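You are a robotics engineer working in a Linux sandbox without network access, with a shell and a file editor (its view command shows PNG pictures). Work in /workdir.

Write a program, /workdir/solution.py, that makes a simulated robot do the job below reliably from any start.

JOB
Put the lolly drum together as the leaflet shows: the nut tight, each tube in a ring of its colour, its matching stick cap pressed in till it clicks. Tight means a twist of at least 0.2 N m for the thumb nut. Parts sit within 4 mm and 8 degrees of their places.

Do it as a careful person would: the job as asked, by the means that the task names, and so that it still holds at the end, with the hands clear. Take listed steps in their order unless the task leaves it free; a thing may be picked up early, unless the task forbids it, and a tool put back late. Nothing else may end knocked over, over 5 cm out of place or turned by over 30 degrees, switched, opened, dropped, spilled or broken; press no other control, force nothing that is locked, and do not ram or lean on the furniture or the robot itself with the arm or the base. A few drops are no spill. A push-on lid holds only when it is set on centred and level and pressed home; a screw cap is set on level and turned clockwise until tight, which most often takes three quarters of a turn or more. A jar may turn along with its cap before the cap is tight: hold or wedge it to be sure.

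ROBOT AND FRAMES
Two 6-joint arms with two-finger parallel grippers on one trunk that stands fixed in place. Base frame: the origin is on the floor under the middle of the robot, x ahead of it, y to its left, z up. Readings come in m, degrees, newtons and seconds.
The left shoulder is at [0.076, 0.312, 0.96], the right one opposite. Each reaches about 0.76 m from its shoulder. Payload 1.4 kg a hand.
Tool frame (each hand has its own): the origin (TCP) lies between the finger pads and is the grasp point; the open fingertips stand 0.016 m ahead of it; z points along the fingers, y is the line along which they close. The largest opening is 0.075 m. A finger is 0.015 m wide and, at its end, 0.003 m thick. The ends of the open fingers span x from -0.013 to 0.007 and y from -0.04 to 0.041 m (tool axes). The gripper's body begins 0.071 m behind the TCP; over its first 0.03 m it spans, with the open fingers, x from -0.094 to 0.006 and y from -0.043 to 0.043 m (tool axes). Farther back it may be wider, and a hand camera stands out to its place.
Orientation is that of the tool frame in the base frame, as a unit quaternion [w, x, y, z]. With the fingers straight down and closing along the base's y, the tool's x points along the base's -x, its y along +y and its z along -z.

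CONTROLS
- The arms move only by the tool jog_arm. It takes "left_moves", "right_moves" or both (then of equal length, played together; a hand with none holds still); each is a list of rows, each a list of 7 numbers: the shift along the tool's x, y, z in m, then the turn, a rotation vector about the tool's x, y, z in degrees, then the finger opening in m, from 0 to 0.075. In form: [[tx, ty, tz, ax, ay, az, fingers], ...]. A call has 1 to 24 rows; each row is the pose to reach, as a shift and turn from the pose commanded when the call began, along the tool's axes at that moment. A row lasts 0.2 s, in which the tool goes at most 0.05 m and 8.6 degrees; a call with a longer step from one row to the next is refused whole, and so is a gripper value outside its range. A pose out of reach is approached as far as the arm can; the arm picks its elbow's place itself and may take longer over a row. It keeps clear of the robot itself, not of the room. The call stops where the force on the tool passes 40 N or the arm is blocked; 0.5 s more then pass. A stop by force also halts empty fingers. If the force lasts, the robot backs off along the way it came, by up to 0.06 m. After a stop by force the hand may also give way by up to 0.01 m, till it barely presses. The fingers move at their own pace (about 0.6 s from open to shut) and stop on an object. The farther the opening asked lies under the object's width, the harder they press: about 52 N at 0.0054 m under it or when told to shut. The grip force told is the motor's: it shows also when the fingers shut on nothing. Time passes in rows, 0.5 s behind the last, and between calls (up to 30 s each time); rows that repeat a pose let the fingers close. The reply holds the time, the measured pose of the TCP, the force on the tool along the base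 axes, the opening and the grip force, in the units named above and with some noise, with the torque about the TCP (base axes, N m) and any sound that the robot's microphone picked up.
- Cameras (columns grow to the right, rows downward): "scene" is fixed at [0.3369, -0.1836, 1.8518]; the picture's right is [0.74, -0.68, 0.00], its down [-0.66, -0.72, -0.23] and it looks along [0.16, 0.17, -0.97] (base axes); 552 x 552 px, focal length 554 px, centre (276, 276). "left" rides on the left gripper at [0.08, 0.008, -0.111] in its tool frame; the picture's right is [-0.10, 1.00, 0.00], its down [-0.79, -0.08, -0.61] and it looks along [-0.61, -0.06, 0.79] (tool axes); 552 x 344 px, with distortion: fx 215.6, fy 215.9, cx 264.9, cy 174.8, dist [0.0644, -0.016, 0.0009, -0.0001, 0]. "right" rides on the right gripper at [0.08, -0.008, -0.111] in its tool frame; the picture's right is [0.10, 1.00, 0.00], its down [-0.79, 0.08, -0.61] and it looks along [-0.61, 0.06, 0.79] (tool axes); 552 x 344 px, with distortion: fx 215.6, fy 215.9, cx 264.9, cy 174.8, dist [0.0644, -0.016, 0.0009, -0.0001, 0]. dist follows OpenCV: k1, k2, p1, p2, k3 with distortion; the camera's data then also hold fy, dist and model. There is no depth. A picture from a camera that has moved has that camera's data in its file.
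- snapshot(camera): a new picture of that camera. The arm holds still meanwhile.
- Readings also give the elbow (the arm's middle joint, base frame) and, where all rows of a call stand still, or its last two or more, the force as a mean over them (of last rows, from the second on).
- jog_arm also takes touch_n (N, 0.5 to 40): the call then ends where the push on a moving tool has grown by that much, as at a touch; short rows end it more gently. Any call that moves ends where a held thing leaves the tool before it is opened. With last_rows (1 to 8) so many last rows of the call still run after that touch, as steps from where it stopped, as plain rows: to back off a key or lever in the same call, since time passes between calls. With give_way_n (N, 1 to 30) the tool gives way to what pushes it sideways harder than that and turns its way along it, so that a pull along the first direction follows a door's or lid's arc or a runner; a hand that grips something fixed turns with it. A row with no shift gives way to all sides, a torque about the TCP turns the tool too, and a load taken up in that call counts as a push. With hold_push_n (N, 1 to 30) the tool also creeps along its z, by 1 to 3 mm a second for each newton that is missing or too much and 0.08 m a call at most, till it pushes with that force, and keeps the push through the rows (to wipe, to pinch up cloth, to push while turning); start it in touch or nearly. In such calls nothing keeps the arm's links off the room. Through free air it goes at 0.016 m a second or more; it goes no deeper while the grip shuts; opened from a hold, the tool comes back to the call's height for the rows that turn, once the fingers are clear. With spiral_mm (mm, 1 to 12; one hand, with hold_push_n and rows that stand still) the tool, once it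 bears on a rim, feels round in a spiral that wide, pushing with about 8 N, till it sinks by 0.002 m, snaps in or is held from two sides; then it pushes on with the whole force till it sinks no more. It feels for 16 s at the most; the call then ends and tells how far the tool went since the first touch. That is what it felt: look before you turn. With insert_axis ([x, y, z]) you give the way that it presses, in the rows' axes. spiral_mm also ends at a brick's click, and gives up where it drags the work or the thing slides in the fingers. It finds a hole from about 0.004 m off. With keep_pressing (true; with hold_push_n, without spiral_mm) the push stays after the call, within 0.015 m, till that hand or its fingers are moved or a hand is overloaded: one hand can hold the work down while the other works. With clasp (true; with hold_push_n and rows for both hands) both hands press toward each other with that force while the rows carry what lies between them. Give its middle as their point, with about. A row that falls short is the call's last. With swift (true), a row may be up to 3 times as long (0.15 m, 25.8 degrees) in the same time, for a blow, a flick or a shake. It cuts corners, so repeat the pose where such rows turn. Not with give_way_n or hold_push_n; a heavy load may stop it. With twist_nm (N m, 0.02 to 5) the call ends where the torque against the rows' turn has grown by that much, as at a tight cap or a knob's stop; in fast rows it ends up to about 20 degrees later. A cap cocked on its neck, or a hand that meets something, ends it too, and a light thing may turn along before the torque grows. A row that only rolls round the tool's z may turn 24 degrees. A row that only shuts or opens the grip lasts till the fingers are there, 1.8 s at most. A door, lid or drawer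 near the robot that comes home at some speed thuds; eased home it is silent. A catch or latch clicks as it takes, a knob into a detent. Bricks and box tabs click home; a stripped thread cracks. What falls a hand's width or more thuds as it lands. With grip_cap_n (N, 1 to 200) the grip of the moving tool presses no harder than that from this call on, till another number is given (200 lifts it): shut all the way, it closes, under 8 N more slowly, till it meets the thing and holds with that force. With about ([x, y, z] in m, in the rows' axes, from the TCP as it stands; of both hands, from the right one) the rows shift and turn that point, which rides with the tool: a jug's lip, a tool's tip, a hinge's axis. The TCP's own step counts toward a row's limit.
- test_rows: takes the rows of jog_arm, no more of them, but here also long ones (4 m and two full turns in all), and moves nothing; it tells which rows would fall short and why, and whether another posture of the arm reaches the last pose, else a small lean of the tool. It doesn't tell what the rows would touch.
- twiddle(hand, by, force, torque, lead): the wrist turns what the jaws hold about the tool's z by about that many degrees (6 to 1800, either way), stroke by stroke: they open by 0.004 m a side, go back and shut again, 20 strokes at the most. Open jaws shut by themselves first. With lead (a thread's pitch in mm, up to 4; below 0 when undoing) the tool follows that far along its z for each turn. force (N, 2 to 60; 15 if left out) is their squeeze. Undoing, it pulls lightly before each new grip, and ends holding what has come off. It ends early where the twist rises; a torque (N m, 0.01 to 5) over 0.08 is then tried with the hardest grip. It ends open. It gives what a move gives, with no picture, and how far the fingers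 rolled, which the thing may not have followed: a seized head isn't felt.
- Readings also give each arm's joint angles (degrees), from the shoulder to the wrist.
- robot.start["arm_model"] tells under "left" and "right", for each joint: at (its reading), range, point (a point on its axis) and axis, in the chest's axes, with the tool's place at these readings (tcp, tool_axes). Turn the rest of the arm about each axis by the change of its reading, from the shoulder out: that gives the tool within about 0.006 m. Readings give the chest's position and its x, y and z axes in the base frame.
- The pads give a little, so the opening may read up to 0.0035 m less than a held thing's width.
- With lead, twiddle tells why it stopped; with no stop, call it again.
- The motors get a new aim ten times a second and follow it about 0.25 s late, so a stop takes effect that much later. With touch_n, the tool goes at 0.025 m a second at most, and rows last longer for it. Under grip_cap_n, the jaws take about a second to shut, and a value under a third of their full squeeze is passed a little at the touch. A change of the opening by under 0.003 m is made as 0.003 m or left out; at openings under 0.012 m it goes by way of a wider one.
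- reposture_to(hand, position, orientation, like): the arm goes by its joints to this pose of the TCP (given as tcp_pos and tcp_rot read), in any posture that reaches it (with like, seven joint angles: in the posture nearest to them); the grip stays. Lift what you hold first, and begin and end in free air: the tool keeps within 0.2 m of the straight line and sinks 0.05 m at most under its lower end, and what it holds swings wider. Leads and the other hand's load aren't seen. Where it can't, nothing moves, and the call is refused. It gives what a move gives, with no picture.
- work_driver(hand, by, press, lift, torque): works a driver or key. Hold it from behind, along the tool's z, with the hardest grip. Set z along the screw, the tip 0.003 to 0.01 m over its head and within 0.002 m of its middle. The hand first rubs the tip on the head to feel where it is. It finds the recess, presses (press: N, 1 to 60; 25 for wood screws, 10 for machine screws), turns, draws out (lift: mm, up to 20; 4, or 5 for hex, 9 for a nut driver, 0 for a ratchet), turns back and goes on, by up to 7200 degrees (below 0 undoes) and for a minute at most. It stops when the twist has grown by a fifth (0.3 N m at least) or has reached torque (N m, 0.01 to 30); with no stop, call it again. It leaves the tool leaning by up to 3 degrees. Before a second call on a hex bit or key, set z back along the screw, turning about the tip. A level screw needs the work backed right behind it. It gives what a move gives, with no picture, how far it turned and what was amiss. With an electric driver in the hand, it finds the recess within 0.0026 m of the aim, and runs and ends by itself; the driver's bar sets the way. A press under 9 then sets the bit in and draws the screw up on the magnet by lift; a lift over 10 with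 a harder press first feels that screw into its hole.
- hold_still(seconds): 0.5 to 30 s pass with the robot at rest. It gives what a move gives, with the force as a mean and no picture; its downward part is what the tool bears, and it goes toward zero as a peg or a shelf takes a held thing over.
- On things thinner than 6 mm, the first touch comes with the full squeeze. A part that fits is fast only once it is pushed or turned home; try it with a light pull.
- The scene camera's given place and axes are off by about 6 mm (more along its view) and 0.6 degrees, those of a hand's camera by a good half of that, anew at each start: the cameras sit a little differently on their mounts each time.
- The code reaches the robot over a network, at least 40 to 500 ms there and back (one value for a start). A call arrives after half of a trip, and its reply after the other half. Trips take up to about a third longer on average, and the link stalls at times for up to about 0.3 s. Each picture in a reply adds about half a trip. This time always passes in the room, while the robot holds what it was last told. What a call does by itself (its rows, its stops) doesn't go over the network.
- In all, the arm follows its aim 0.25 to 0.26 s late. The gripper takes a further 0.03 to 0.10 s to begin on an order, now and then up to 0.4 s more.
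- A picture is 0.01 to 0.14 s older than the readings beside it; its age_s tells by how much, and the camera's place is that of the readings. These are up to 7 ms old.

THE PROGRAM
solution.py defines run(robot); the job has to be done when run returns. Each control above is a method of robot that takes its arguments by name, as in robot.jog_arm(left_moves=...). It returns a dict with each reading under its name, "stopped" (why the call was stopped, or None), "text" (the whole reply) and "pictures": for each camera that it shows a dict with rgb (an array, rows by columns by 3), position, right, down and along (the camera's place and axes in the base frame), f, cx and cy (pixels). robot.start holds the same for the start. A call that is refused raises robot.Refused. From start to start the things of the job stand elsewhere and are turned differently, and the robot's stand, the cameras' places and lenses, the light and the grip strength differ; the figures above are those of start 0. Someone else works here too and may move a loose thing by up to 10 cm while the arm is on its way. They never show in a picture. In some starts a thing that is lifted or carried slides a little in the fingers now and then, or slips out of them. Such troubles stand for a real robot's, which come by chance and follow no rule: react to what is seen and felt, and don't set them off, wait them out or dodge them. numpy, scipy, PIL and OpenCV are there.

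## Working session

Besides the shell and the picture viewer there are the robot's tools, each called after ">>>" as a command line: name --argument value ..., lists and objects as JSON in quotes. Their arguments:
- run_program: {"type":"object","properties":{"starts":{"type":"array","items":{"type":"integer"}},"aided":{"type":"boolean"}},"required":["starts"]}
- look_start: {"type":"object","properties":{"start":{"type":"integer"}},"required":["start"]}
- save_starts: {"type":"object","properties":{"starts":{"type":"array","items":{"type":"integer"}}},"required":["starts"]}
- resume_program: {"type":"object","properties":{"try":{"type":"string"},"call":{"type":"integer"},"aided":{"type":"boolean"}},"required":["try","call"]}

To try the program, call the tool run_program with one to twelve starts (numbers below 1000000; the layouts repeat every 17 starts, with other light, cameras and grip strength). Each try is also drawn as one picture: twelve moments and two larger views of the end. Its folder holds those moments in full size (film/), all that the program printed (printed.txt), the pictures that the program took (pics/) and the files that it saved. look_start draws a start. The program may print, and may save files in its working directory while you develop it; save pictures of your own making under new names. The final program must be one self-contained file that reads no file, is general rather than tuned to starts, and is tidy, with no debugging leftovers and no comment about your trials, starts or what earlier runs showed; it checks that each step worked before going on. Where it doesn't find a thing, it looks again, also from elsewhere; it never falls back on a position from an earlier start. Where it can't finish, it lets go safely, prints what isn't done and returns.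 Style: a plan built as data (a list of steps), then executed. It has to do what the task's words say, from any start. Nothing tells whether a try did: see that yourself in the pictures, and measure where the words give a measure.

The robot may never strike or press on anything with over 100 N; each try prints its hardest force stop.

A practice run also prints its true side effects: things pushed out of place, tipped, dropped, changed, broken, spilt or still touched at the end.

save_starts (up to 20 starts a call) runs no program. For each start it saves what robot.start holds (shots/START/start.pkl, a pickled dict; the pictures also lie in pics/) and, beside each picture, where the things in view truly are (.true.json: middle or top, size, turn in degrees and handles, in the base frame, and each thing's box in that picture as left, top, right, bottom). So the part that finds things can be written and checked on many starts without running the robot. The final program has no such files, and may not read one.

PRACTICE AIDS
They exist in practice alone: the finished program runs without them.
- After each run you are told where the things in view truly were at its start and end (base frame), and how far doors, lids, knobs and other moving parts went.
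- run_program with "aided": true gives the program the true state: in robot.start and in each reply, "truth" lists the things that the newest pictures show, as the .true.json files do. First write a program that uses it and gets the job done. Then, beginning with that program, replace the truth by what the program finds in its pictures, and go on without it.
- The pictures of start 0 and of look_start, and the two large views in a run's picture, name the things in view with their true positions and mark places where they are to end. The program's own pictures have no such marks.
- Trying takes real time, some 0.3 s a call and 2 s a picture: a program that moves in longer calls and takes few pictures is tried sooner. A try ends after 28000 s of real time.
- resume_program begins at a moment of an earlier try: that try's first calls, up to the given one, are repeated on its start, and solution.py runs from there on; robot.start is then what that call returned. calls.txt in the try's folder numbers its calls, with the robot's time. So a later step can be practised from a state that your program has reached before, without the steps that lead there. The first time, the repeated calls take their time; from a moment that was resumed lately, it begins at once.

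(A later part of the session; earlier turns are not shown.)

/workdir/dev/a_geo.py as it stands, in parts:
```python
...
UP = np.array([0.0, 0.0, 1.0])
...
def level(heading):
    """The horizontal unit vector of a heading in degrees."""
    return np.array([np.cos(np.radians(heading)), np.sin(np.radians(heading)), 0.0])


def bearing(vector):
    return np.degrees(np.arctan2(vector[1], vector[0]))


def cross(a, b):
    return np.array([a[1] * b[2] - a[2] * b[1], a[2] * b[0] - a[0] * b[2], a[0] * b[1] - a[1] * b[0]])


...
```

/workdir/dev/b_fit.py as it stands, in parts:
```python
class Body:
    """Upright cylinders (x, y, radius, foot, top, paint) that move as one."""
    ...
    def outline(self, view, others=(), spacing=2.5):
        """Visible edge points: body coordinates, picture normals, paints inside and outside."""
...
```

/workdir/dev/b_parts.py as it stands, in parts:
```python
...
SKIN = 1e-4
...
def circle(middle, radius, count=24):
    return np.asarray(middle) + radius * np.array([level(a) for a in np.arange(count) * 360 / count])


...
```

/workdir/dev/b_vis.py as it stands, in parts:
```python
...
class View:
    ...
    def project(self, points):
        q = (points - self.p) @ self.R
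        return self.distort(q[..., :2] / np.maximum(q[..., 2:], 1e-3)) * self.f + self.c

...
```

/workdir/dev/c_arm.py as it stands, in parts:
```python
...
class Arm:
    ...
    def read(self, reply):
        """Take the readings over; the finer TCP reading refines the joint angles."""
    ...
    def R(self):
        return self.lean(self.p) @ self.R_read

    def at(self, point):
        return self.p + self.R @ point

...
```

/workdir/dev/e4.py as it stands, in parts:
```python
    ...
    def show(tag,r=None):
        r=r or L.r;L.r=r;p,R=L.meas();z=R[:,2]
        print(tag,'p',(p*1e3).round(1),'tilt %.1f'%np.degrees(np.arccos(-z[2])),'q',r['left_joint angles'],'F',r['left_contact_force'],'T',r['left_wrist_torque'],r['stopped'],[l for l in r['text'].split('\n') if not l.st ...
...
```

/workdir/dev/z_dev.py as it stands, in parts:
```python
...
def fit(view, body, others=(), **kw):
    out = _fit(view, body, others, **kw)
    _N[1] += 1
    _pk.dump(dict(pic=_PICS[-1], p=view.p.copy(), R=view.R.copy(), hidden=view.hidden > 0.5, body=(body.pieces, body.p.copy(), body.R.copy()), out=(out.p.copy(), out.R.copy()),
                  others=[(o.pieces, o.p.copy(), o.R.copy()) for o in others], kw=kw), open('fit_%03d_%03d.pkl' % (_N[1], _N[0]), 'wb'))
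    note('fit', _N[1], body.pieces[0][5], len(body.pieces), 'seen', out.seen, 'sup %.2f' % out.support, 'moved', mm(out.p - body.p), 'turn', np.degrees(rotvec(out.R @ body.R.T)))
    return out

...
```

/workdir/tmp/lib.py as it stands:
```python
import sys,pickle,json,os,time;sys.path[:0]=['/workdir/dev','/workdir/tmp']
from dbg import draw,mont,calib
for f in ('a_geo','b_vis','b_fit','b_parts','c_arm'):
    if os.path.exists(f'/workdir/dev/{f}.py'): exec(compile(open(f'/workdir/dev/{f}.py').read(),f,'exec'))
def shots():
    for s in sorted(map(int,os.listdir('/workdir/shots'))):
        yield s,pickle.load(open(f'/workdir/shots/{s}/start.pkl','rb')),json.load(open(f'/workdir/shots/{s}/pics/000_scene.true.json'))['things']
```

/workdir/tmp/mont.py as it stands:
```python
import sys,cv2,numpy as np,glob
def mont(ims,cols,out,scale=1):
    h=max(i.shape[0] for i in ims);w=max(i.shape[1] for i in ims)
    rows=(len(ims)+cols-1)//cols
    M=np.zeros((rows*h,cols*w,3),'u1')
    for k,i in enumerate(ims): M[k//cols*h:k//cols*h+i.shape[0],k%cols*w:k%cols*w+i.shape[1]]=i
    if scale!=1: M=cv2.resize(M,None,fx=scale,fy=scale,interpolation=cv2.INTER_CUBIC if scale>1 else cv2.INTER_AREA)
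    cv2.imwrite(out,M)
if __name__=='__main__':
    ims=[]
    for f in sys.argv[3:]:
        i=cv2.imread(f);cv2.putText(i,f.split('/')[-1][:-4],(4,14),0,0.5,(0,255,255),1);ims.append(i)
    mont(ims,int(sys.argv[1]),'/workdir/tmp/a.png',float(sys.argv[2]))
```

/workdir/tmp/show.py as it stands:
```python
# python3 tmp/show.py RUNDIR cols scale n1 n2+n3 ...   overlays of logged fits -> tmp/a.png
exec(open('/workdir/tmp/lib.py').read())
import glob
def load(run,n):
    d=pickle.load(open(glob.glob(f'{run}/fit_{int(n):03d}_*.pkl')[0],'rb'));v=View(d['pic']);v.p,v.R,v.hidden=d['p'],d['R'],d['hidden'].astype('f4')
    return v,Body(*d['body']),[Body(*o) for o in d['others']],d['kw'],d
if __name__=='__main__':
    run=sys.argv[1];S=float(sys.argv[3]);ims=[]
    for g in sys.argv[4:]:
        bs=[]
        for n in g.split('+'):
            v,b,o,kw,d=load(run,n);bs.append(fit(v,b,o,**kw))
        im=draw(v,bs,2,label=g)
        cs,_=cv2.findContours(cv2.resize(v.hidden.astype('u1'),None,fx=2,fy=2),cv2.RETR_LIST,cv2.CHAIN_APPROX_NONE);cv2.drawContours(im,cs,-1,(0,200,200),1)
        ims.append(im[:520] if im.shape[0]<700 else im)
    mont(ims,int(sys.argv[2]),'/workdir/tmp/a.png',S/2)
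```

```bash
cd /workdir && cut -c1-250 runs/014_start7/log.txt | grep -v EXTRA | head -120; cat runs/014_start7/printed.txt | tail -5; grep -c . runs/014_start7/calls.txt
```

```text
[252] survey plate [550.  -8. 720.] -3.0 0.88
[252] survey tubes [ 520. -206.  720.] -75.0 0.67
[252] survey caps [478. 270. 720.] -99.0 0.75
[252] choose right [585.9  47.4 831.9] [77.6 33.4 48.   0. ]
[252] choose right [ 472.5 -152.5  815. ] [ 58.4 -32.8  48.    0. ]
[255] fit 30 red 18 seen 551 sup 0.86 moved [ 8.3 -4.7  4.2] turn [ 0.2 -1.5  0.3]
[255] fit 31 green 3 seen 134 sup 0.87 moved [ 0.1 -0.1 -0.1] turn [-0. -0. -0.]
[257] fit 32 green 3 seen 138 sup 0.74 moved [ 1.7 -1.9 -0.4] turn [-0.  0. -0.]
[260] shut 0.0319 [1.2 0.5 0.8] [0.3 0.4 1.6]
[261] lifted 0.0319 [-0.1 -0.6 -3.3]
[263] fit 33 green 3 seen 147 sup 0.84 moved [0.4 0.8 1.2] turn [ 1.2 -1.6  0. ]
[263] fit 34 steel 15 seen 129 sup 0.78 moved [-2.6  3.7  8.4] turn [ 0.2  1.  -0.5]
[263] in hand [-1.4  0.4 -0.2] 1.6660954294480386
[263] foot off [-1.  -4.1 16. ] [([0.585, 0.037, 0.879], -6.0, 2), ([0.573, -0.269, 0.774], -75.0, 0)] [([0.552, -0.012, 0.826], 176.0, 0)]
[273] fit 35 green 3 seen 144 sup 0.82 moved [0.3 0.7 0.1] turn [ 0.3 -0.2 -0. ]
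[273] fit 36 steel 15 seen 156 sup 0.88 moved [ 0.7 -1.1  1.1] turn [0.2 0.  0.3]
[273] in hand [-0.5  0.4  0.4] 0.5460053124405638
[273] foot off [0.5 1.6 3.7] [([0.587, 0.042, 0.867], -5.0, 2), ([0.573, -0.269, 0.774], -75.0, 0)] [([0.552, -0.012, 0.826], 176.0, 0)]
[276] fit 37 green 3 seen 145 sup 0.83 moved [-0.4 -0.2 -0.1] turn [ 0. -0. -0.]
[276] fit 38 steel 15 seen 155 sup 0.93 moved [ 0.5 -1.4 -0.6] turn [ 0.  -0.1 -0.2]
[276] in hand [ 0.4  0.1 -0.3] 0.058854385877257234
[276] foot off [-1.5  1.1  6.3] [([0.585, 0.042, 0.869], -5.0, 3), ([0.573, -0.269, 0.774], -75.0, 0)] [([0.552, -0.012, 0.826], 176.0, 0)]
[279] fit 39 green 3 seen 144 sup 0.82 moved [ 0.  -0.5 -0.2] turn [-0.1  0.   0. ]
[279] fit 40 steel 15 seen 153 sup 0.91 moved [ 0.4 -1.  -0. ] turn [-0.   0.1 -0. ]
[279] in hand [ 0.3 -0.4 -0. ] 0.3725904846820127
[279] foot off [-0.5  0.1  6.5] [([0.586, 0.041, 0.869], -5.0, 3), ([0.573, -0.269, 0.774], -75.0, 0)] [([0.552, -0.012, 0.826], 176.0, 0)]
[280] lowered 2.9 [0.9 1.3 0.9]
[280] entered True [ 1.9  3.3 -9.1] [0.9 1.3 0.9]
[281] down [  0.9   2.  -68.2] [1.3 0.7 1.3]
[284] choose right [616.8 -12.4 840.5] [64.3 19.8 46.   0. ]
[284] choose right [ 510.3 -281.4  817.8] [56.1 62.4 46.   0. ]
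[286] fit 41 red 15 seen 438 sup 0.79 moved [-2.1 -8.4 -2.4] turn [-0.7  0.9  0.2]
[286] fit 42 red 3 seen 111 sup 0.78 moved [ 0.3  0.9 -0.6] turn [-0. -0. -0.]
[288] fit 43 red 3 seen 126 sup 0.68 moved [ 0.2  2.7 -0.5] turn [-0.1 -0.  -0. ]
[291] shut 0.0319 [ 0.3 -0.2 -0.7] [-2.3 -0.2  0. ]
[292] lifted 0.0319 [-1.   0.4 -2.4]
[294] fit 44 red 3 seen 110 sup 0.66 moved [2.4 2.8 0.2] turn [ 1.2 -1.1 -0. ]
[294] fit 45 steel 15 seen 89 sup 0.94 moved [ 0.8  3.9 -1.2] turn [ 1.3 -0.7  0.4]
[294] in hand [-2.3  1.9  2.2] 1.469308619212412
[294] foot off [ 2.  -0.6 37.2] [([0.538, -0.146, 0.774], -75.0, 0), ([0.616, -0.019, 0.901], -120.0, 1)] [([0.551, -0.013, 0.826], 176.0, 0)]
[300] fit 46 red 3 seen 119 sup 0.71 moved [-0.7  0.2  0.8] turn [ 0.8 -0.6 -0. ]
[300] fit 47 steel 15 seen 155 sup 0.91 moved [ 0.6  0.3 -0.6] turn [-0.4 -0.1 -0.7]
[300] in hand [-0.2  0.5 -1. ] 0.9249313642917957
[300] foot off [-1.4  0.3  4.3] [([0.538, -0.146, 0.774], -75.0, 0), ([0.614, -0.018, 0.867], -120.0, 2)] [([0.551, -0.013, 0.826], 176.0, 0)]
[303] fit 48 red 3 seen 120 sup 0.72 moved [-0.  -0.2  0.5] turn [ 0.1 -0.3 -0. ]
[303] fit 49 steel 15 seen 145 sup 0.90 moved [-0.1  0.1 -0.1] turn [-0.1 -0.  -0. ]
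[303] in hand [-0.3 -0.2 -0.4] 0.5472228703455039
[303] foot off [ 0.5 -0.8  5.6] [([0.538, -0.146, 0.774], -75.0, 0), ([0.616, -0.018, 0.868], -121.0, 2)] [([0.551, -0.013, 0.826], 176.0, 0)]
[304] lowered -0.4 [6.8 3.9 1.3]
[304] entered True [  2.4   1.4 -12.4] [6.8 3.9 1.3]
[305] down [  0.8   0.8 -67.7] [ 0.7 -0.1  1.2]
[308] choose right [521.3  53.  839.4] [56.5 29.9 36.   0. ]
[308] choose right [ 493.8 -226.2  816.6] [36.   9.7 36.   0. ]
[310] fit 50 red 12 seen 367 sup 0.84 moved [0.9 2.2 1.7] turn [-0.2  0.1 -0.6]
[310] fit 51 orange 3 seen 94 sup 0.68 moved [ 0.2  0.1 -0.2] turn [0. 0. 0.]
[312] fit 52 orange 3 seen 106 sup 0.66 moved [ 0.6  2.3 -0.6] turn [-0.  0. -0.]
[316] shut 0.0331 [0.6 0.9 1.1] [-2.5 -0.2 -0.1]
[317] lifted 0.0331 [-0.3  0.  -3. ]
[319] fit 53 orange 3 seen 122 sup 0.72 moved [2.5 2.2 0.3] turn [ 1.1 -1.6 -0. ]
[319] fit 54 steel 15 seen 224 sup 0.88 moved [-2.4  1.5 -0.6] turn [0.3 0.4 0.1]
[319] in hand [-2.8  0.6  1.7] 2.490593419897525
[319] foot off [ 2.6  1.2 30.8] [([0.556, -0.207, 0.774], -75.0, 0), ([0.521, 0.046, 0.895], -55.0, 1)] [([0.551, -0.013, 0.826], 176.0, 0)]
[329] fit 55 orange 3 seen 121 sup 0.71 moved [-0.7 -0.7  1. ] turn [ 0.2 -0.6 -0. ]
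[329] fit 56 steel 15 seen 310 sup 0.92 moved [ 0.4 -1.3 -0.2] turn [ 0.  -0.2 -0.1]
[329] in hand [ 0.2 -0.3 -1.4] 1.1465120498972095
[329] foot off [-1.1  0.7  5.1] [([0.556, -0.207, 0.774], -75.0, 0), ([0.519, 0.047, 0.868], -54.0, 2)] [([0.551, -0.013, 0.826], 176.0, 0)]
[335] fit 57 orange 3 seen 131 sup 0.77 moved [-0.6  0.1  0.4] turn [ 0.3 -0.3  0. ]
[335] fit 58 steel 15 seen 313 sup 0.92 moved [ 0.3 -0.3  0.1] turn [ 0.1  0.  -0. ]
[335] in hand [ 0.2  0.4 -0.5] 0.3238041109115744
[335] foot off [-1.3 -0.   5.1] [([0.556, -0.207, 0.774], -75.0, 0), ([0.52, 0.046, 0.867], -54.0, 3)] [([0.551, -0.013, 0.826], 176.0, 0)]
[343] fit 59 orange 3 seen 132 sup 0.79 moved [0.5 0.1 0.7] turn [ 0.1 -0.1  0. ]
[343] fit 60 steel 15 seen 306 sup 0.92 moved [ 0.6 -0.   0.3] turn [0. 0. 0.]
[343] in hand [-0.8 -0.2 -0.3] 0.47668189209190376
[343] foot off [-0.2 -0.4  5.2] [([0.556, -0.207, 0.774], -75.0, 0), ([0.521, 0.046, 0.867], -54.0, 3)] [([0.551, -0.013, 0.826], 176.0, 0)]
[344] lowered 2.2 [1.8 1.2 2.3]
[344] entered True [ 1.5  1.5 -9.8] [1.8 1.2 2.3]
[345] down [  0.7  -0.  -68. ] [1.3 1.6 1.5]
[348] choose right [579.  -66.4 839.6] [54.  24.2 34.   0. ]
[348] choose right [ 556.7 -206.6  818.4] [ 37.  -49.4  34.    0. ]
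[351] fit 61 red 9 seen 295 sup 0.88 moved [ 0.2 -1.2 -0.5] turn [-0.5 -0.2  0.6]
[351] fit 62 orange 3 seen 109 sup 0.78 moved [ 0.3  0.1 -0.5] turn [-0.1 -0.  -0. ]
[353] fit 63 orange 3 seen 143 sup 0.84 moved [ 0.9 -0.4 -0.9] turn [-0.1  0.  -0. ]
[358] shut 0.0327 [-0.  -0.6 -0.1] [7.1 2.9 0. ]
[359] STOP stopped in row 9 (right hand): the held thing left the tool; the commanded pose is now the measured one
[359] lifted 0.0 [ 0.5  0.2 -0.9]
[362] fit 64 orange 3 seen 34 sup 0.23 moved [ 2.7 -0.6  2.3] turn [-1.   0.1 -0. ]
[362] fit 65 steel 15 seen 248 sup 0.89 moved [ 0.3  0.5 -1.5] turn [-0.2 -0.1  0.2]
[362] in hand [-3.2 -1.7 -0.7] 1.4069586530360925
[362] foot off [ 1.3 -2.1 25.2] [([0.556, -0.208, 0.774], -85.0, 0), ([0.522, 0.046, 0.792], -54.0, 0)] [([0.551, -0.013, 0.826], 176.0, 0)]
[366] fit 66 orange 3 seen 42 sup 0.26 moved [-3.3 -1.8 -2.9] turn [0.5 0.4 0. ]
[366] fit 67 steel 15 seen 314 sup 0.93 moved [ 0.5 -0.3 -0.5] turn [-0.   0.1 -0.2]
[366] in hand [ 4.8 -0.3  0.3] 0.7849481761919348
[366] foot off [-3.1 -1.5  1.7] [([0.556, -0.208, 0.774], -85.0, 0), ([0.522, 0.046, 0.792], -54.0, 0)] [([0.551, -0.013, 0.826], 176.0, 0)]
[371] fit 68 orange 3 seen 47 sup 0.28 moved [-3.1 -2.4 -3.3] turn [0.6 0.3 0. ]
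[371] fit 69 steel 15 seen 282 sup 0.90 moved [ 0.  -0.8  0.6] turn [ 0.  -0.1 -0.1]
[371] in hand [ 5.  -1.   0.6] 1.191527065428764
[371] foot off [-2.7 -1.4  1.1] [([0.556, -0.208, 0.774], -85.0, 0), ([0.522, 0.046, 0.792], -54.0, 0)] [([0.551, -0.013, 0.826], 176.0, 0)]
[374] fit 70 orange 3 seen 55 sup 0.30 moved [-4.8 -2.2 -3.1] turn [ 0.6 -0.2  0. ]
[374] fit 71 steel 15 seen 246 sup 0.90 moved [-0.1 -0.1 -1.2] turn [-0.   0.1  0. ]
[374] in hand [ 6.1 -0.1 -0.5] 0.8291668539633313
[374] foot off [-4.2 -2.4  3.6] [([0.556, -0.208, 0.774], -85.0, 0), ([0.522, 0.046, 0.792], -54.0, 0)] [([0.551, -0.013, 0.826], 176.0, 0)]
[384] lowered 0.8 [2.5 1.5 2. ]
[384] entered True [  1.7   0.8 -11.2] [2.5 1.5 2. ]
[385] down [  0.3   0.1 -68.2] [1.1 0.6 1.8]
[388] choose right [484.7  -3.1 837.3] [46.6 35.  22.   0. ]
[388] choose right [ 539.7 -145.7  817.3] [24.2 62.8 22.   0. ]
[390] fit 72 red 6 seen 114 sup 0.88 moved [-1.7  1.  -0.5] turn [0.  0.  0.3]
[390] fit 73 red 3 seen 113 sup 0.88 moved [-0.4  0.5  0.1] turn [-0.  0. -0.]
[392] fit 74 red 3 seen 141 sup 0.88 moved [-0.6  2.6  0.3] turn [-0.  0. -0.]
[394] shut 0.0323 [-0.4  0.2 -1.4] [-5.8 -2.2  0.5]
[395] lifted 0.0323 [-5.  -1.9 -2.4]
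[397] fit 75 red 3 seen 130 sup 0.83 moved [ 2.1  2.3 -1.6] turn [ 0.7 -0.4 -0. ]
[397] fit 76 steel 15 seen 351 sup 0.87 moved [-1.7  1.1 -0.5] turn [-0.2  0.2 -0. ]
[397] in hand [-2.3  0.7  2.6] 0.8955830231918437
[397] foot off [ 1.4  1.2 22.8] [([0.485, -0.009, 0.887], -104.0, 1), ([0.617, -0.017, 0.792], -121.0, 0)] [([0.551, -0.013, 0.826], 176.0, 0)]
[402] fit 77 red 3 seen 124 sup 0.81 moved [ 0.5  1.1 -0.1] turn [ 0.2 -0.1 -0. ]
[402] fit 78 steel 15 seen 354 sup 0.89 moved [ 0.1  0.  -0.5] turn [ 0.   0.1 -0.1]
[402] in hand [-0.9  0.6  0.5] 0.37516205095474914
[402] foot off [0.7 0.9 5.4] [([0.485, -0.009, 0.87], -104.0, 2), ([0.617, -0.017, 0.792], -121.0, 0)] [([0.551, -0.013, 0.826], 176.0, 0)]
[404] fit 79 red 3 seen 126 sup 0.81 moved [ 0.5 -0.2 -0.3] turn [-0.  -0.1 -0. ]
435
```

View /workdir/runs/014_start7/film.png

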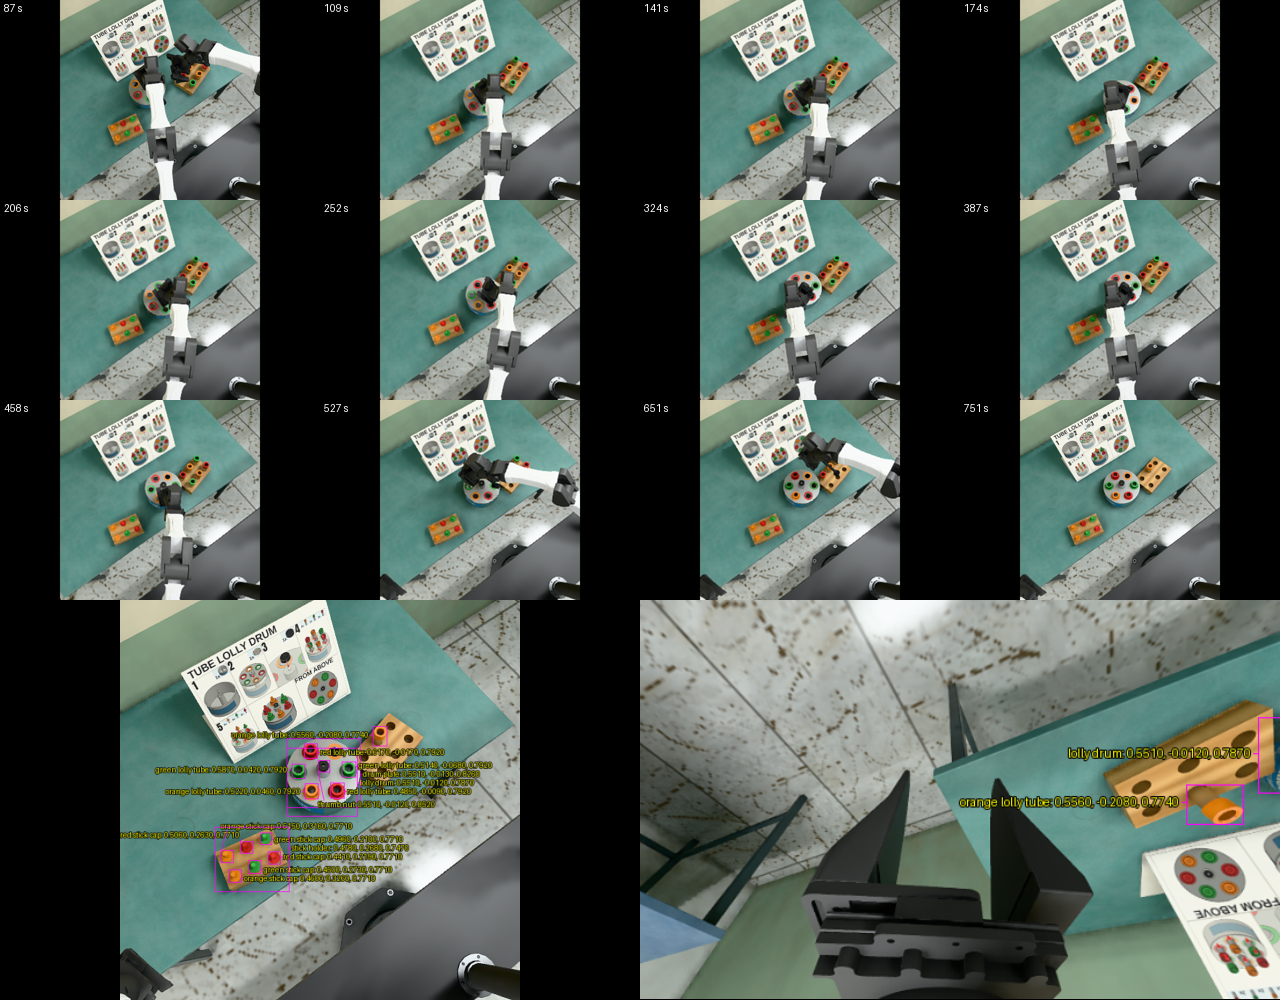

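```bash
cd /workdir && python3 tmp/show.py runs/014_start7 2 1.4 39+40 59+60 63 79+80 && ls runs/014_start7/pics | head -50 | tr '\n' ' '; sed -n 355,362p runs/014_start7/calls.txt
```

```text
289_left.json 289_left.png 295_scene.json 295_scene.png 298_right.json 298_right.png 300_right.json 300_right.png 306_right.json 306_right.png 317_right.json 317_right.png 320_right.json 320_right.png 323_right.json 323_right.png 330_right.json 330_right.png 332_right.json 332_right.png 339_right.json 339_right.png 345_right.json 345_right.png 348_right.json 348_right.png 355_right.json 355_right.png 358_right.json 358_right.png 365_right.json 365_right.png 375_right.json 375_right.png 381_right.json 381_right.png 390_right.json 390_right.png 398_right.json 398_right.png 400_right.json 400_right.png 410_right.json 410_right.png 414_right.json 414_right.png 419_right.json 419_right.png 422_right.json 422_right.png 355 639.6 s jog_arm
356 640.6 s jog_arm
357 641.6 s jog_arm
358 643.0 s jog_arm
359 645.8 s jog_arm
360 651.2 s jog_arm
361 652.0 s jog_arm
362 652.0 s snapshot
```

View /workdir/tmp/a.png

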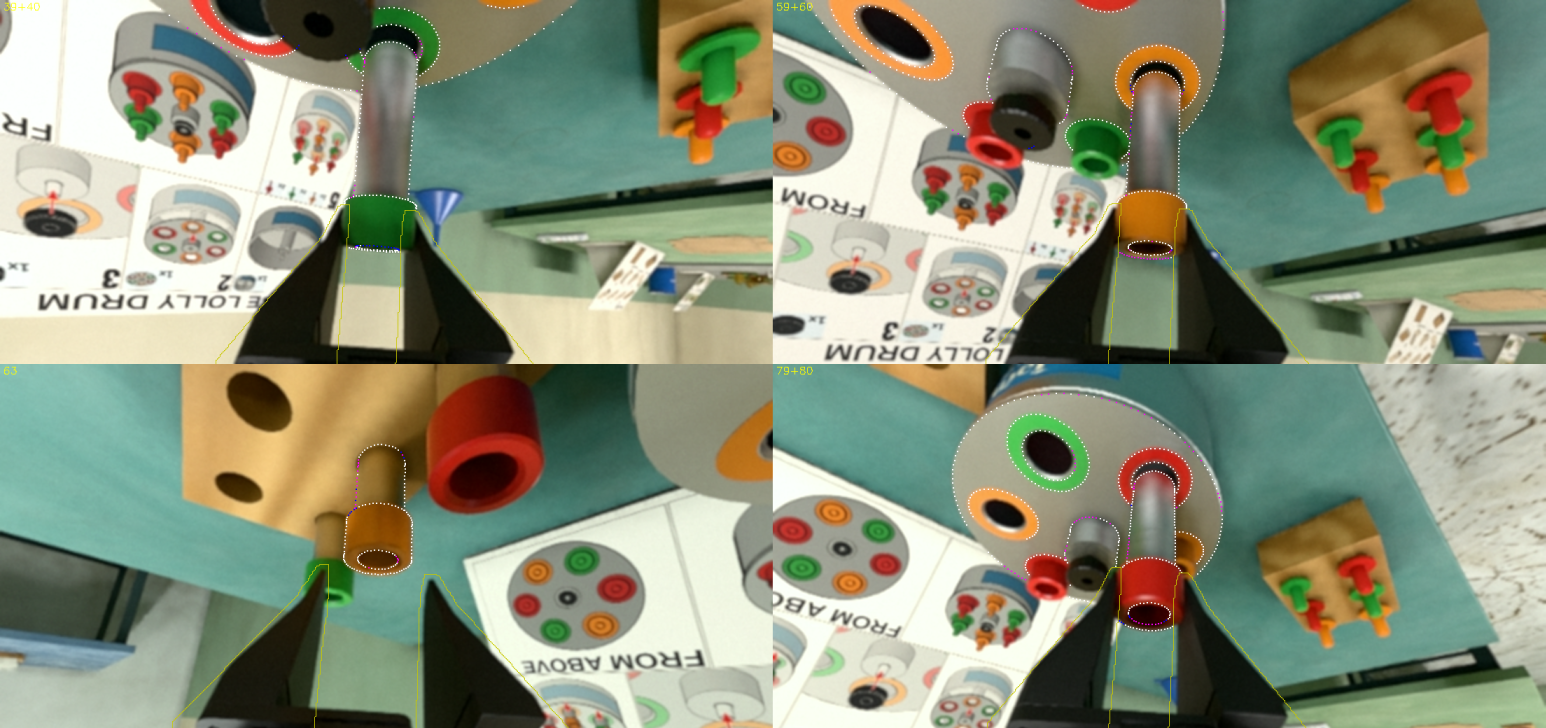

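```bash
cd /workdir && cat dev/dbg.py | sed -n 1,60p; cat > tmp/t.py <<'EOF'
exec(open('/workdir/tmp/show.py').read().split("if __name__")[0])
ims=[]
for n in (39,59,79,63):
    v,b,o,kw,d=load('runs/014_start7',n);b=fit(v,b,o,**kw)
    c=v.project(b.at((0,0,.05 if n!=63 else .07))[None])[0]
    S=5;im=cv2.resize((v.rgb[...,::-1].clip(0,1)**0.8*255).astype('u1'),None,fx=S,fy=S,interpolation=cv2.INTER_CUBIC)
    pts=b.outline(v,o,spacing=5)[0]
    for x,y in (v.project(b.at(pts))+.5)*S: cv2.circle(im,(int(x),int(y)),1,(255,255,0),-1)
    x,y=(c*S).astype(int);im=cv2.copyMakeBorder(im,500,500,500,500,0)[y+50:y+950,x+310:x+690][::-1,::-1]
    ims.append(im.copy())
mont(ims,4,'/workdir/tmp/a.png')
EOF
python3 tmp/t.py
```

```text
import sys;sys.path[:0]=['/workdir/dev','/workdir/tmp']
import numpy as np,cv2,pickle
from mont import mont
np.set_printoptions(precision=4,suppress=True,linewidth=200)
def draw(view,bodies,S=2,crop=None,label=''):
    im=cv2.resize(np.clip(view.rgb*255,0,255).astype('u1')[:,:,::-1].copy(),None,fx=S,fy=S,interpolation=cv2.INTER_CUBIC)
    allp=[]
    for b in bodies:
        if hasattr(b,'dbg'):
            pts,n,i,o,t,w,m=b.dbg
        else:
            pts,n,i,o=b.outline(view);w=np.zeros(len(pts));m=w
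        px=view.project(b.at(pts));allp.append(px)
        for p,ww,mm in zip(px,w,m):
            c=(255,255,255) if ww>0.3 and abs(mm)<1 else ((255,0,255) if ww>0.3 else (255,0,0))
            x,y=np.round((p+0.5)*S-0.5).astype(int)
            cv2.rectangle(im,(x,y),(x+(S>1),y+(S>1)),c,-1)
    if crop:
        a=np.concatenate(allp);c=((a.min(0)+a.max(0))/2*S).astype(int) if len(a) else np.array([100,100])
        w,h=crop
        im=cv2.copyMakeBorder(im,h,h,w,w,0)[c[1]+h//2:c[1]+h//2+h,c[0]+w//2:c[0]+w//2+w].copy()
    cv2.putText(im,label,(4,14),0,0.5,(0,255,255),1)
    return im
def calib(make,dims,free,items,fit,rounds=((8,6,4),(6,4),(4,2.5),(2.5,2),(2,2)),prior=0.01,**kw):
    """items: list of (view,body[,others]); joint fit of dims + poses"""
    from scipy.spatial.transform import Rotation
    for reaches in rounds:
        A=np.eye(len(free))/prior**2;g=np.zeros(len(free))
        for it in items:
            v,b=it[:2];o=it[2] if len(it)>2 else ()
            b.pieces=make(**dims);fit(v,b,o,reaches=reaches,**kw)
            if b.seen<8: continue
            pts,n,i,o_,t,w,m=b.dbg;own=b.owner
            P=np.array([p[:5] for p in b.pieces])[own]
            u=(pts[:,:2]-P[:,:2])/P[:,2:3];fr=(pts[:,2]-P[:,3])/(P[:,4]-P[:,3])
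            def across(d,dp=np.zeros(6)):
                Q=np.array([p[:5] for p in make(**d)])[own]
                X=np.c_[Q[:,:2]+u*Q[:,2:3],Q[:,3]+fr*(Q[:,4]-Q[:,3])]
                return np.sum(v.project(b.p+dp[:3]+X@(Rotation.from_rotvec(dp[3:]).as_matrix()@b.R).T)*n,1)
            a0=across(dims);m=t-a0
            Jd=np.stack([(across({**dims,k:dims[k]+1e-5})-a0)/1e-5 for k in free],1)
            Jp=np.stack([(across(dims,e)-a0)/1e-5 for e in 1e-5*np.eye(6)],1)
            w=w/(1+(m/(reaches[-1]/1.5))**2)**2
            sh=kw.get('shift',(.02,)*3);ti=kw.get('tilt',5)
            Hp=Jp.T@(Jp*w[:,None])+np.diag(1/np.array([*sh,*np.radians([ti,ti,10])])**2);X=Jd.T@(Jp*w[:,None])
            A+=Jd.T@(Jd*w[:,None])-X@np.linalg.solve(Hp,X.T);g+=Jd.T@(w*m)-X@np.linalg.solve(Hp,Jp.T@(w*m))
        st=np.linalg.solve(A,g)
        for k,s in zip(free,st): dims[k]+=s
    print({k:round(dims[k]*1e3,2) for k in dims},'sd',(np.sqrt(np.diag(np.linalg.inv(A)))*1e3).round(2))
    return dims
```

View /workdir/tmp/a.png

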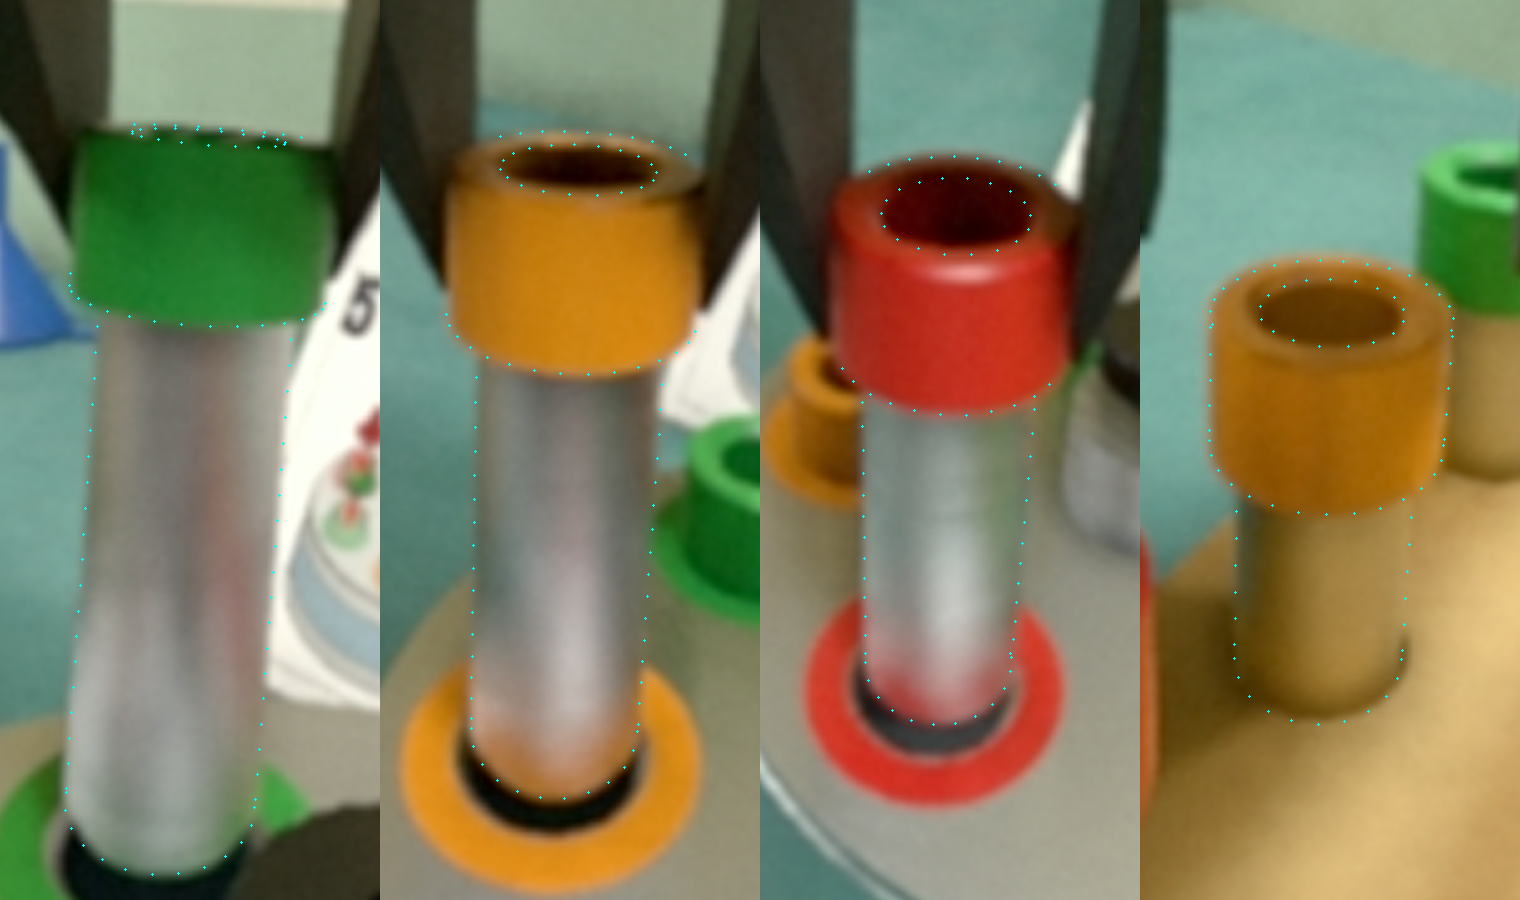

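```bash
cd /workdir && cat > tmp/t.py <<'EOF'
exec(open('/workdir/tmp/show.py').read().split("if __name__")[0])
run='runs/014_start7'
_fit=fit
def fit_inplace(v,b,o,**kw):
    r=_fit(v,b,o,**kw);b.__dict__.update(r.__dict__);b.owner=r.owner if hasattr(r,'owner') else None
def mk(colour):
    return lambda cr,cz,top,br,bore,foot:[(0,0,cr,cz,top,colour),(0,0,br,foot,cz,'clear'),(0,0,bore,top,top+SKIN,'bore')]
groups=[(33,35,37,39),(44,46,48),(53,55,57,59),(75,77,79)]
for g in groups:
    v0,b0,_,_,_=load(run,g[0]);Rc=v0.R.T@b0.R;pc=(b0.p-v0.p)@v0.R
    for n in g[:1]+g[-1:]:
        v,b,o,kw,d=load(run,n)
        b=Body(b.pieces,v.p+v.R@pc,v.R@Rc)
        for t in (0.2,1,3):
            r=fit(v,b,shift=(.003,)*3,tilt=t,yaw=.01)
            h=level(bearing(v.R[:,2]));s=np.cross(UP,h);F=np.array([h,s,UP])
            print(n,t,'sup %.2f'%r.support,'foot',(F@(r.p-b.p)*1e3).round(1),'top',(F@(r.at((0,0,.087))-b.at((0,0,.087)))*1e3).round(1),'rms %.2f'%np.sqrt(np.mean(np.minimum(r.dbg[6]**2,1))))
EOF
python3 tmp/t.py
```

```text
33 0.2 sup 0.75 foot [0.6 0.4 0.7] top [0.5 0.4 0.7] rms 0.65
33 1 sup 0.84 foot [0.7 0.4 1.1] top [-1.7  0.4  1.1] rms 0.52
33 3 sup 0.84 foot [0.9 0.4 1.2] top [-2.3  0.3  1.3] rms 0.49
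39 0.2 sup 0.70 foot [0.3 0.4 1.2] top [0.3 0.4 1.2] rms 0.67
39 1 sup 0.81 foot [0.8 0.3 1.1] top [-1.7  0.4  1.2] rms 0.54
39 3 sup 0.82 foot [0.8 0.4 1.3] top [-2.5  0.4  1.4] rms 0.51
44 0.2 sup 0.62 foot [ 1.   1.2 -0.2] top [ 1.   1.1 -0.2] rms 0.68
44 1 sup 0.65 foot [0.9 1.5 0.1] top [0.4 0.8 0.1] rms 0.65
44 3 sup 0.69 foot [3.4 1.8 0.5] top [0.2 0.6 0.4] rms 0.63
48 0.2 sup 0.52 foot [2.2 1.  0.1] top [2.2 1.  0.1] rms 0.75
48 1 sup 0.69 foot [2.5 1.6 0.4] top [0.4 0.6 0.4] rms 0.65
48 3 sup 0.72 foot [2.3 1.9 1. ] top [-1.6  0.4  1.1] rms 0.61
53 0.2 sup 0.67 foot [-1.3  0.2  1. ] top [-1.3  0.2  1. ] rms 0.66
53 1 sup 0.67 foot [-1.1  0.1  0.9] top [-1.1  0.3  0.9] rms 0.67
53 3 sup 0.73 foot [3.3 0.5 0.5] top [0.1 0.4 0.4] rms 0.61
59 0.2 sup 0.70 foot [-4.6 -0.   2.6] top [-4.5  0.   2.6] rms 0.67
59 1 sup 0.77 foot [-3.9  0.1  1.4] top [-2.1  0.3  1.3] rms 0.62
59 3 sup 0.79 foot [-3.8  0.1  1. ] top [-1.   0.4  0.8] rms 0.61
75 0.2 sup 0.76 foot [ 2.   0.3 -1.7] top [ 2.1  0.1 -1.7] rms 0.58
75 1 sup 0.78 foot [ 2.9  0.4 -1.8] top [ 2.3  0.  -1.8] rms 0.57
75 3 sup 0.84 foot [ 3.2  0.5 -1.6] top [ 1.9 -0.  -1.6] rms 0.56
79 0.2 sup 0.70 foot [ 1.1  0.2 -1.1] top [ 1.1  0.1 -1.1] rms 0.59
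79 1 sup 0.75 foot [-2.1  0.1 -0.3] top [ 0.1 -0.  -0.4] rms 0.59
79 3 sup 0.78 foot [-2.6  0.2 -0.7] top [ 0.7 -0.1 -0.8] rms 0.55
```

```bash
cd /workdir && cat > tmp/t.py <<'EOF'
exec(open('/workdir/tmp/show.py').read().split("if __name__")[0])
run='runs/014_start7'
ims=[]
for g in [(53,55,59),(44,48),(75,79)]:
    v0,b0,_,_,_=load(run,g[0]);Rc=v0.R.T@b0.R;pc=(b0.p-v0.p)@v0.R
    for n in g:
        v,b,o,kw,d=load(run,n)
        b=Body(b.pieces,v.p+v.R@pc,v.R@Rc)
        c=v.project(b.at((0,0,.045))[None])[0]
        S=4;im=cv2.resize((v.rgb[...,::-1].clip(0,1)**0.8*255).astype('u1'),None,fx=S,fy=S,interpolation=cv2.INTER_CUBIC)
        pts=b.outline(v,o,spacing=5)[0]
        for x,y in (v.project(b.at(pts))+.5)*S: cv2.circle(im,(int(x),int(y)),1,(255,255,0),-1)
        x,y=(c*S).astype(int);im=cv2.copyMakeBorder(im,500,500,500,500,0)[y+130:y+870,x+380:x+620][::-1,::-1]
        ims.append(im.copy())
mont(ims,7,'/workdir/tmp/a.png')
EOF
python3 tmp/t.py
```

```text
(no output)
```

View /workdir/tmp/a.png

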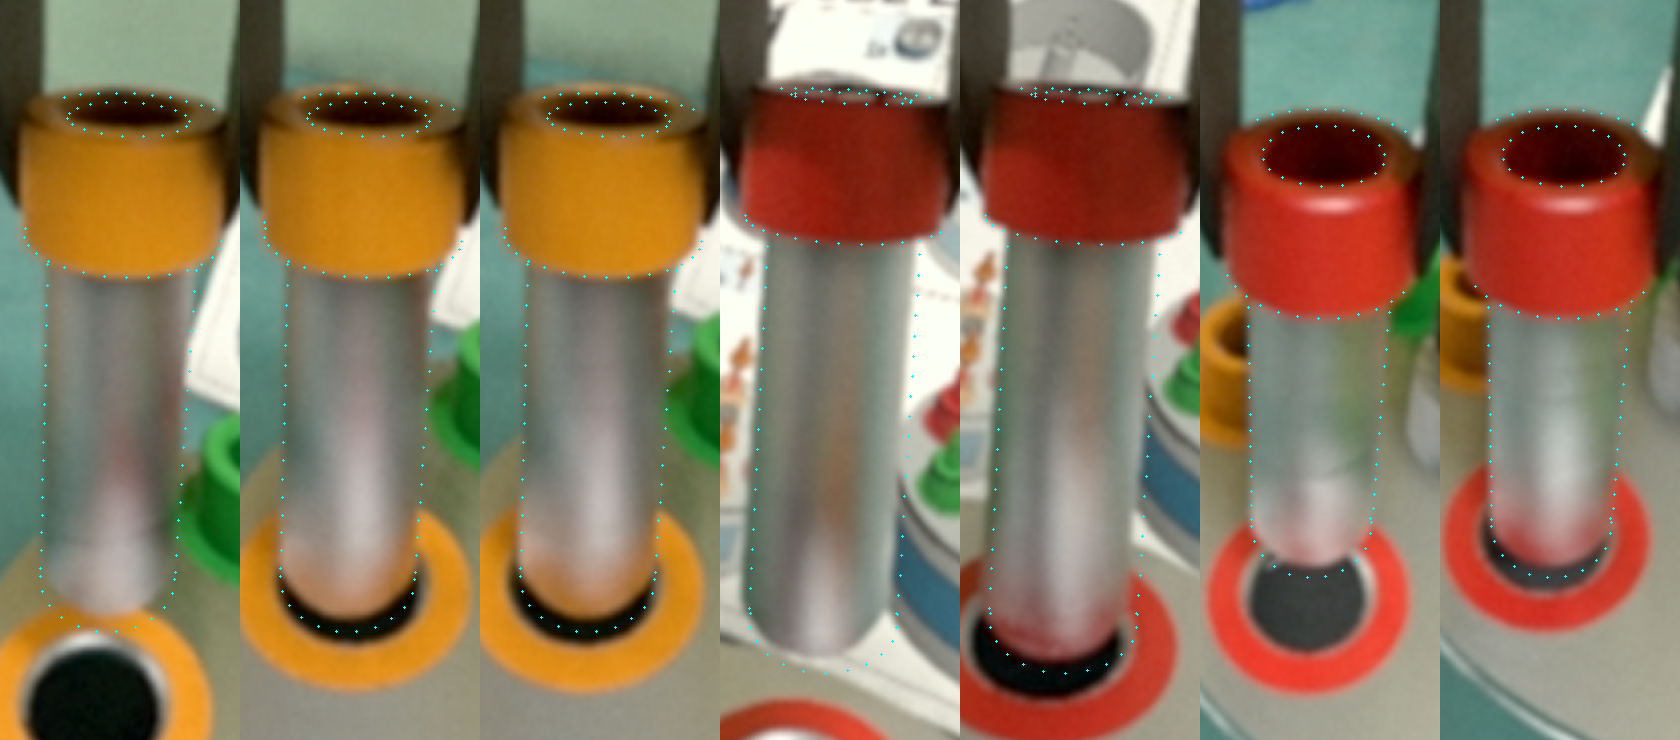

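```bash
cd /workdir && ls -la --time-style=full-iso runs/014_start7 | awk '{print $7,$9}' | sort | sed -n '1,6p;$p' ; ls -la --time-style=full-iso runs/014_start7/pics | awk '{print $7,$9}' | sort | sed -n '2,5p;$p'; ls -la --time-style=full-iso solution.py; sed -n '60,100p' runs/014_start7/calls.txt | tr '\n' ';'; echo; sed -n '60,100p' runs/013_start7/calls.txt | tr '\n' ';'
```

```text
 
00:00:00.000000000 calls.txt
00:00:00.000000000 film.png
18:41:28.866791281 ..
18:41:28.871551732 solution.py
18:41:29.151719382 printed.txt
18:54:46.526824925 .
00:00:00.000000000 289_left.json
00:00:00.000000000 289_left.png
00:00:00.000000000 295_scene.json
00:00:00.000000000 295_scene.png
18:54:46.526824925 ..
-rw-r--r-- 1 agent agent 53020 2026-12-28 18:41:05.060407561 +0000 solution.py
60 80.9 s snapshot;61 82.0 s jog_arm;62 83.0 s jog_arm;63 84.0 s jog_arm;64 84.9 s jog_arm;65 85.9 s jog_arm;66 86.9 s jog_arm;67 86.9 s snapshot;68 88.9 s jog_arm;69 89.9 s jog_arm;70 90.9 s jog_arm;71 96.3 s jog_arm;72 97.9 s jog_arm;73 98.7 s jog_arm;74 100.5 s jog_arm;75 101.5 s jog_arm;76 102.4 s jog_arm;77 103.4 s jog_arm;78 104.9 s jog_arm;79 108.7 s jog_arm;80 109.6 s jog_arm;81 111.0 s jog_arm;82 112.0 s jog_arm;83 113.3 s jog_arm;84 114.3 s jog_arm;85 115.3 s jog_arm;86 116.3 s jog_arm;87 118.4 s jog_arm;88 121.1 s jog_arm;89 121.1 s snapshot;90 123.1 s jog_arm;91 124.6 s jog_arm;92 130.3 s jog_arm;93 133.5 s jog_arm;94 134.5 s jog_arm;95 135.5 s jog_arm;96 141.0 s jog_arm;97 143.4 s jog_arm;98 144.4 s jog_arm;99 145.3 s jog_arm;100 146.3 s jog_arm;
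60 80.9 s snapshot;61 82.0 s jog_arm;62 83.0 s jog_arm;63 84.0 s jog_arm;64 84.9 s jog_arm;65 85.9 s jog_arm;66 86.9 s jog_arm;67 86.9 s snapshot;68 88.9 s jog_arm;69 89.9 s jog_arm;70 90.9 s jog_arm;71 96.3 s jog_arm;72 97.9 s jog_arm;73 98.7 s jog_arm;74 100.5 s jog_arm;75 101.5 s jog_arm;76 102.4 s jog_arm;77 103.4 s jog_arm;78 104.9 s jog_arm;79 108.7 s jog_arm;80 109.6 s jog_arm;81 111.0 s jog_arm;82 112.0 s jog_arm;83 113.3 s jog_arm;84 114.3 s jog_arm;85 115.3 s jog_arm;86 116.3 s jog_arm;87 118.4 s jog_arm;88 121.1 s jog_arm;89 121.1 s snapshot;90 123.1 s jog_arm;91 124.6 s jog_arm;92 131.5 s jog_arm;93 134.8 s jog_arm;94 135.8 s jog_arm;95 137.6 s jog_arm;96 143.0 s jog_arm;97 145.3 s jog_arm;98 146.3 s jog_arm;99 147.3 s jog_arm;100 148.2 s jog_arm;
```

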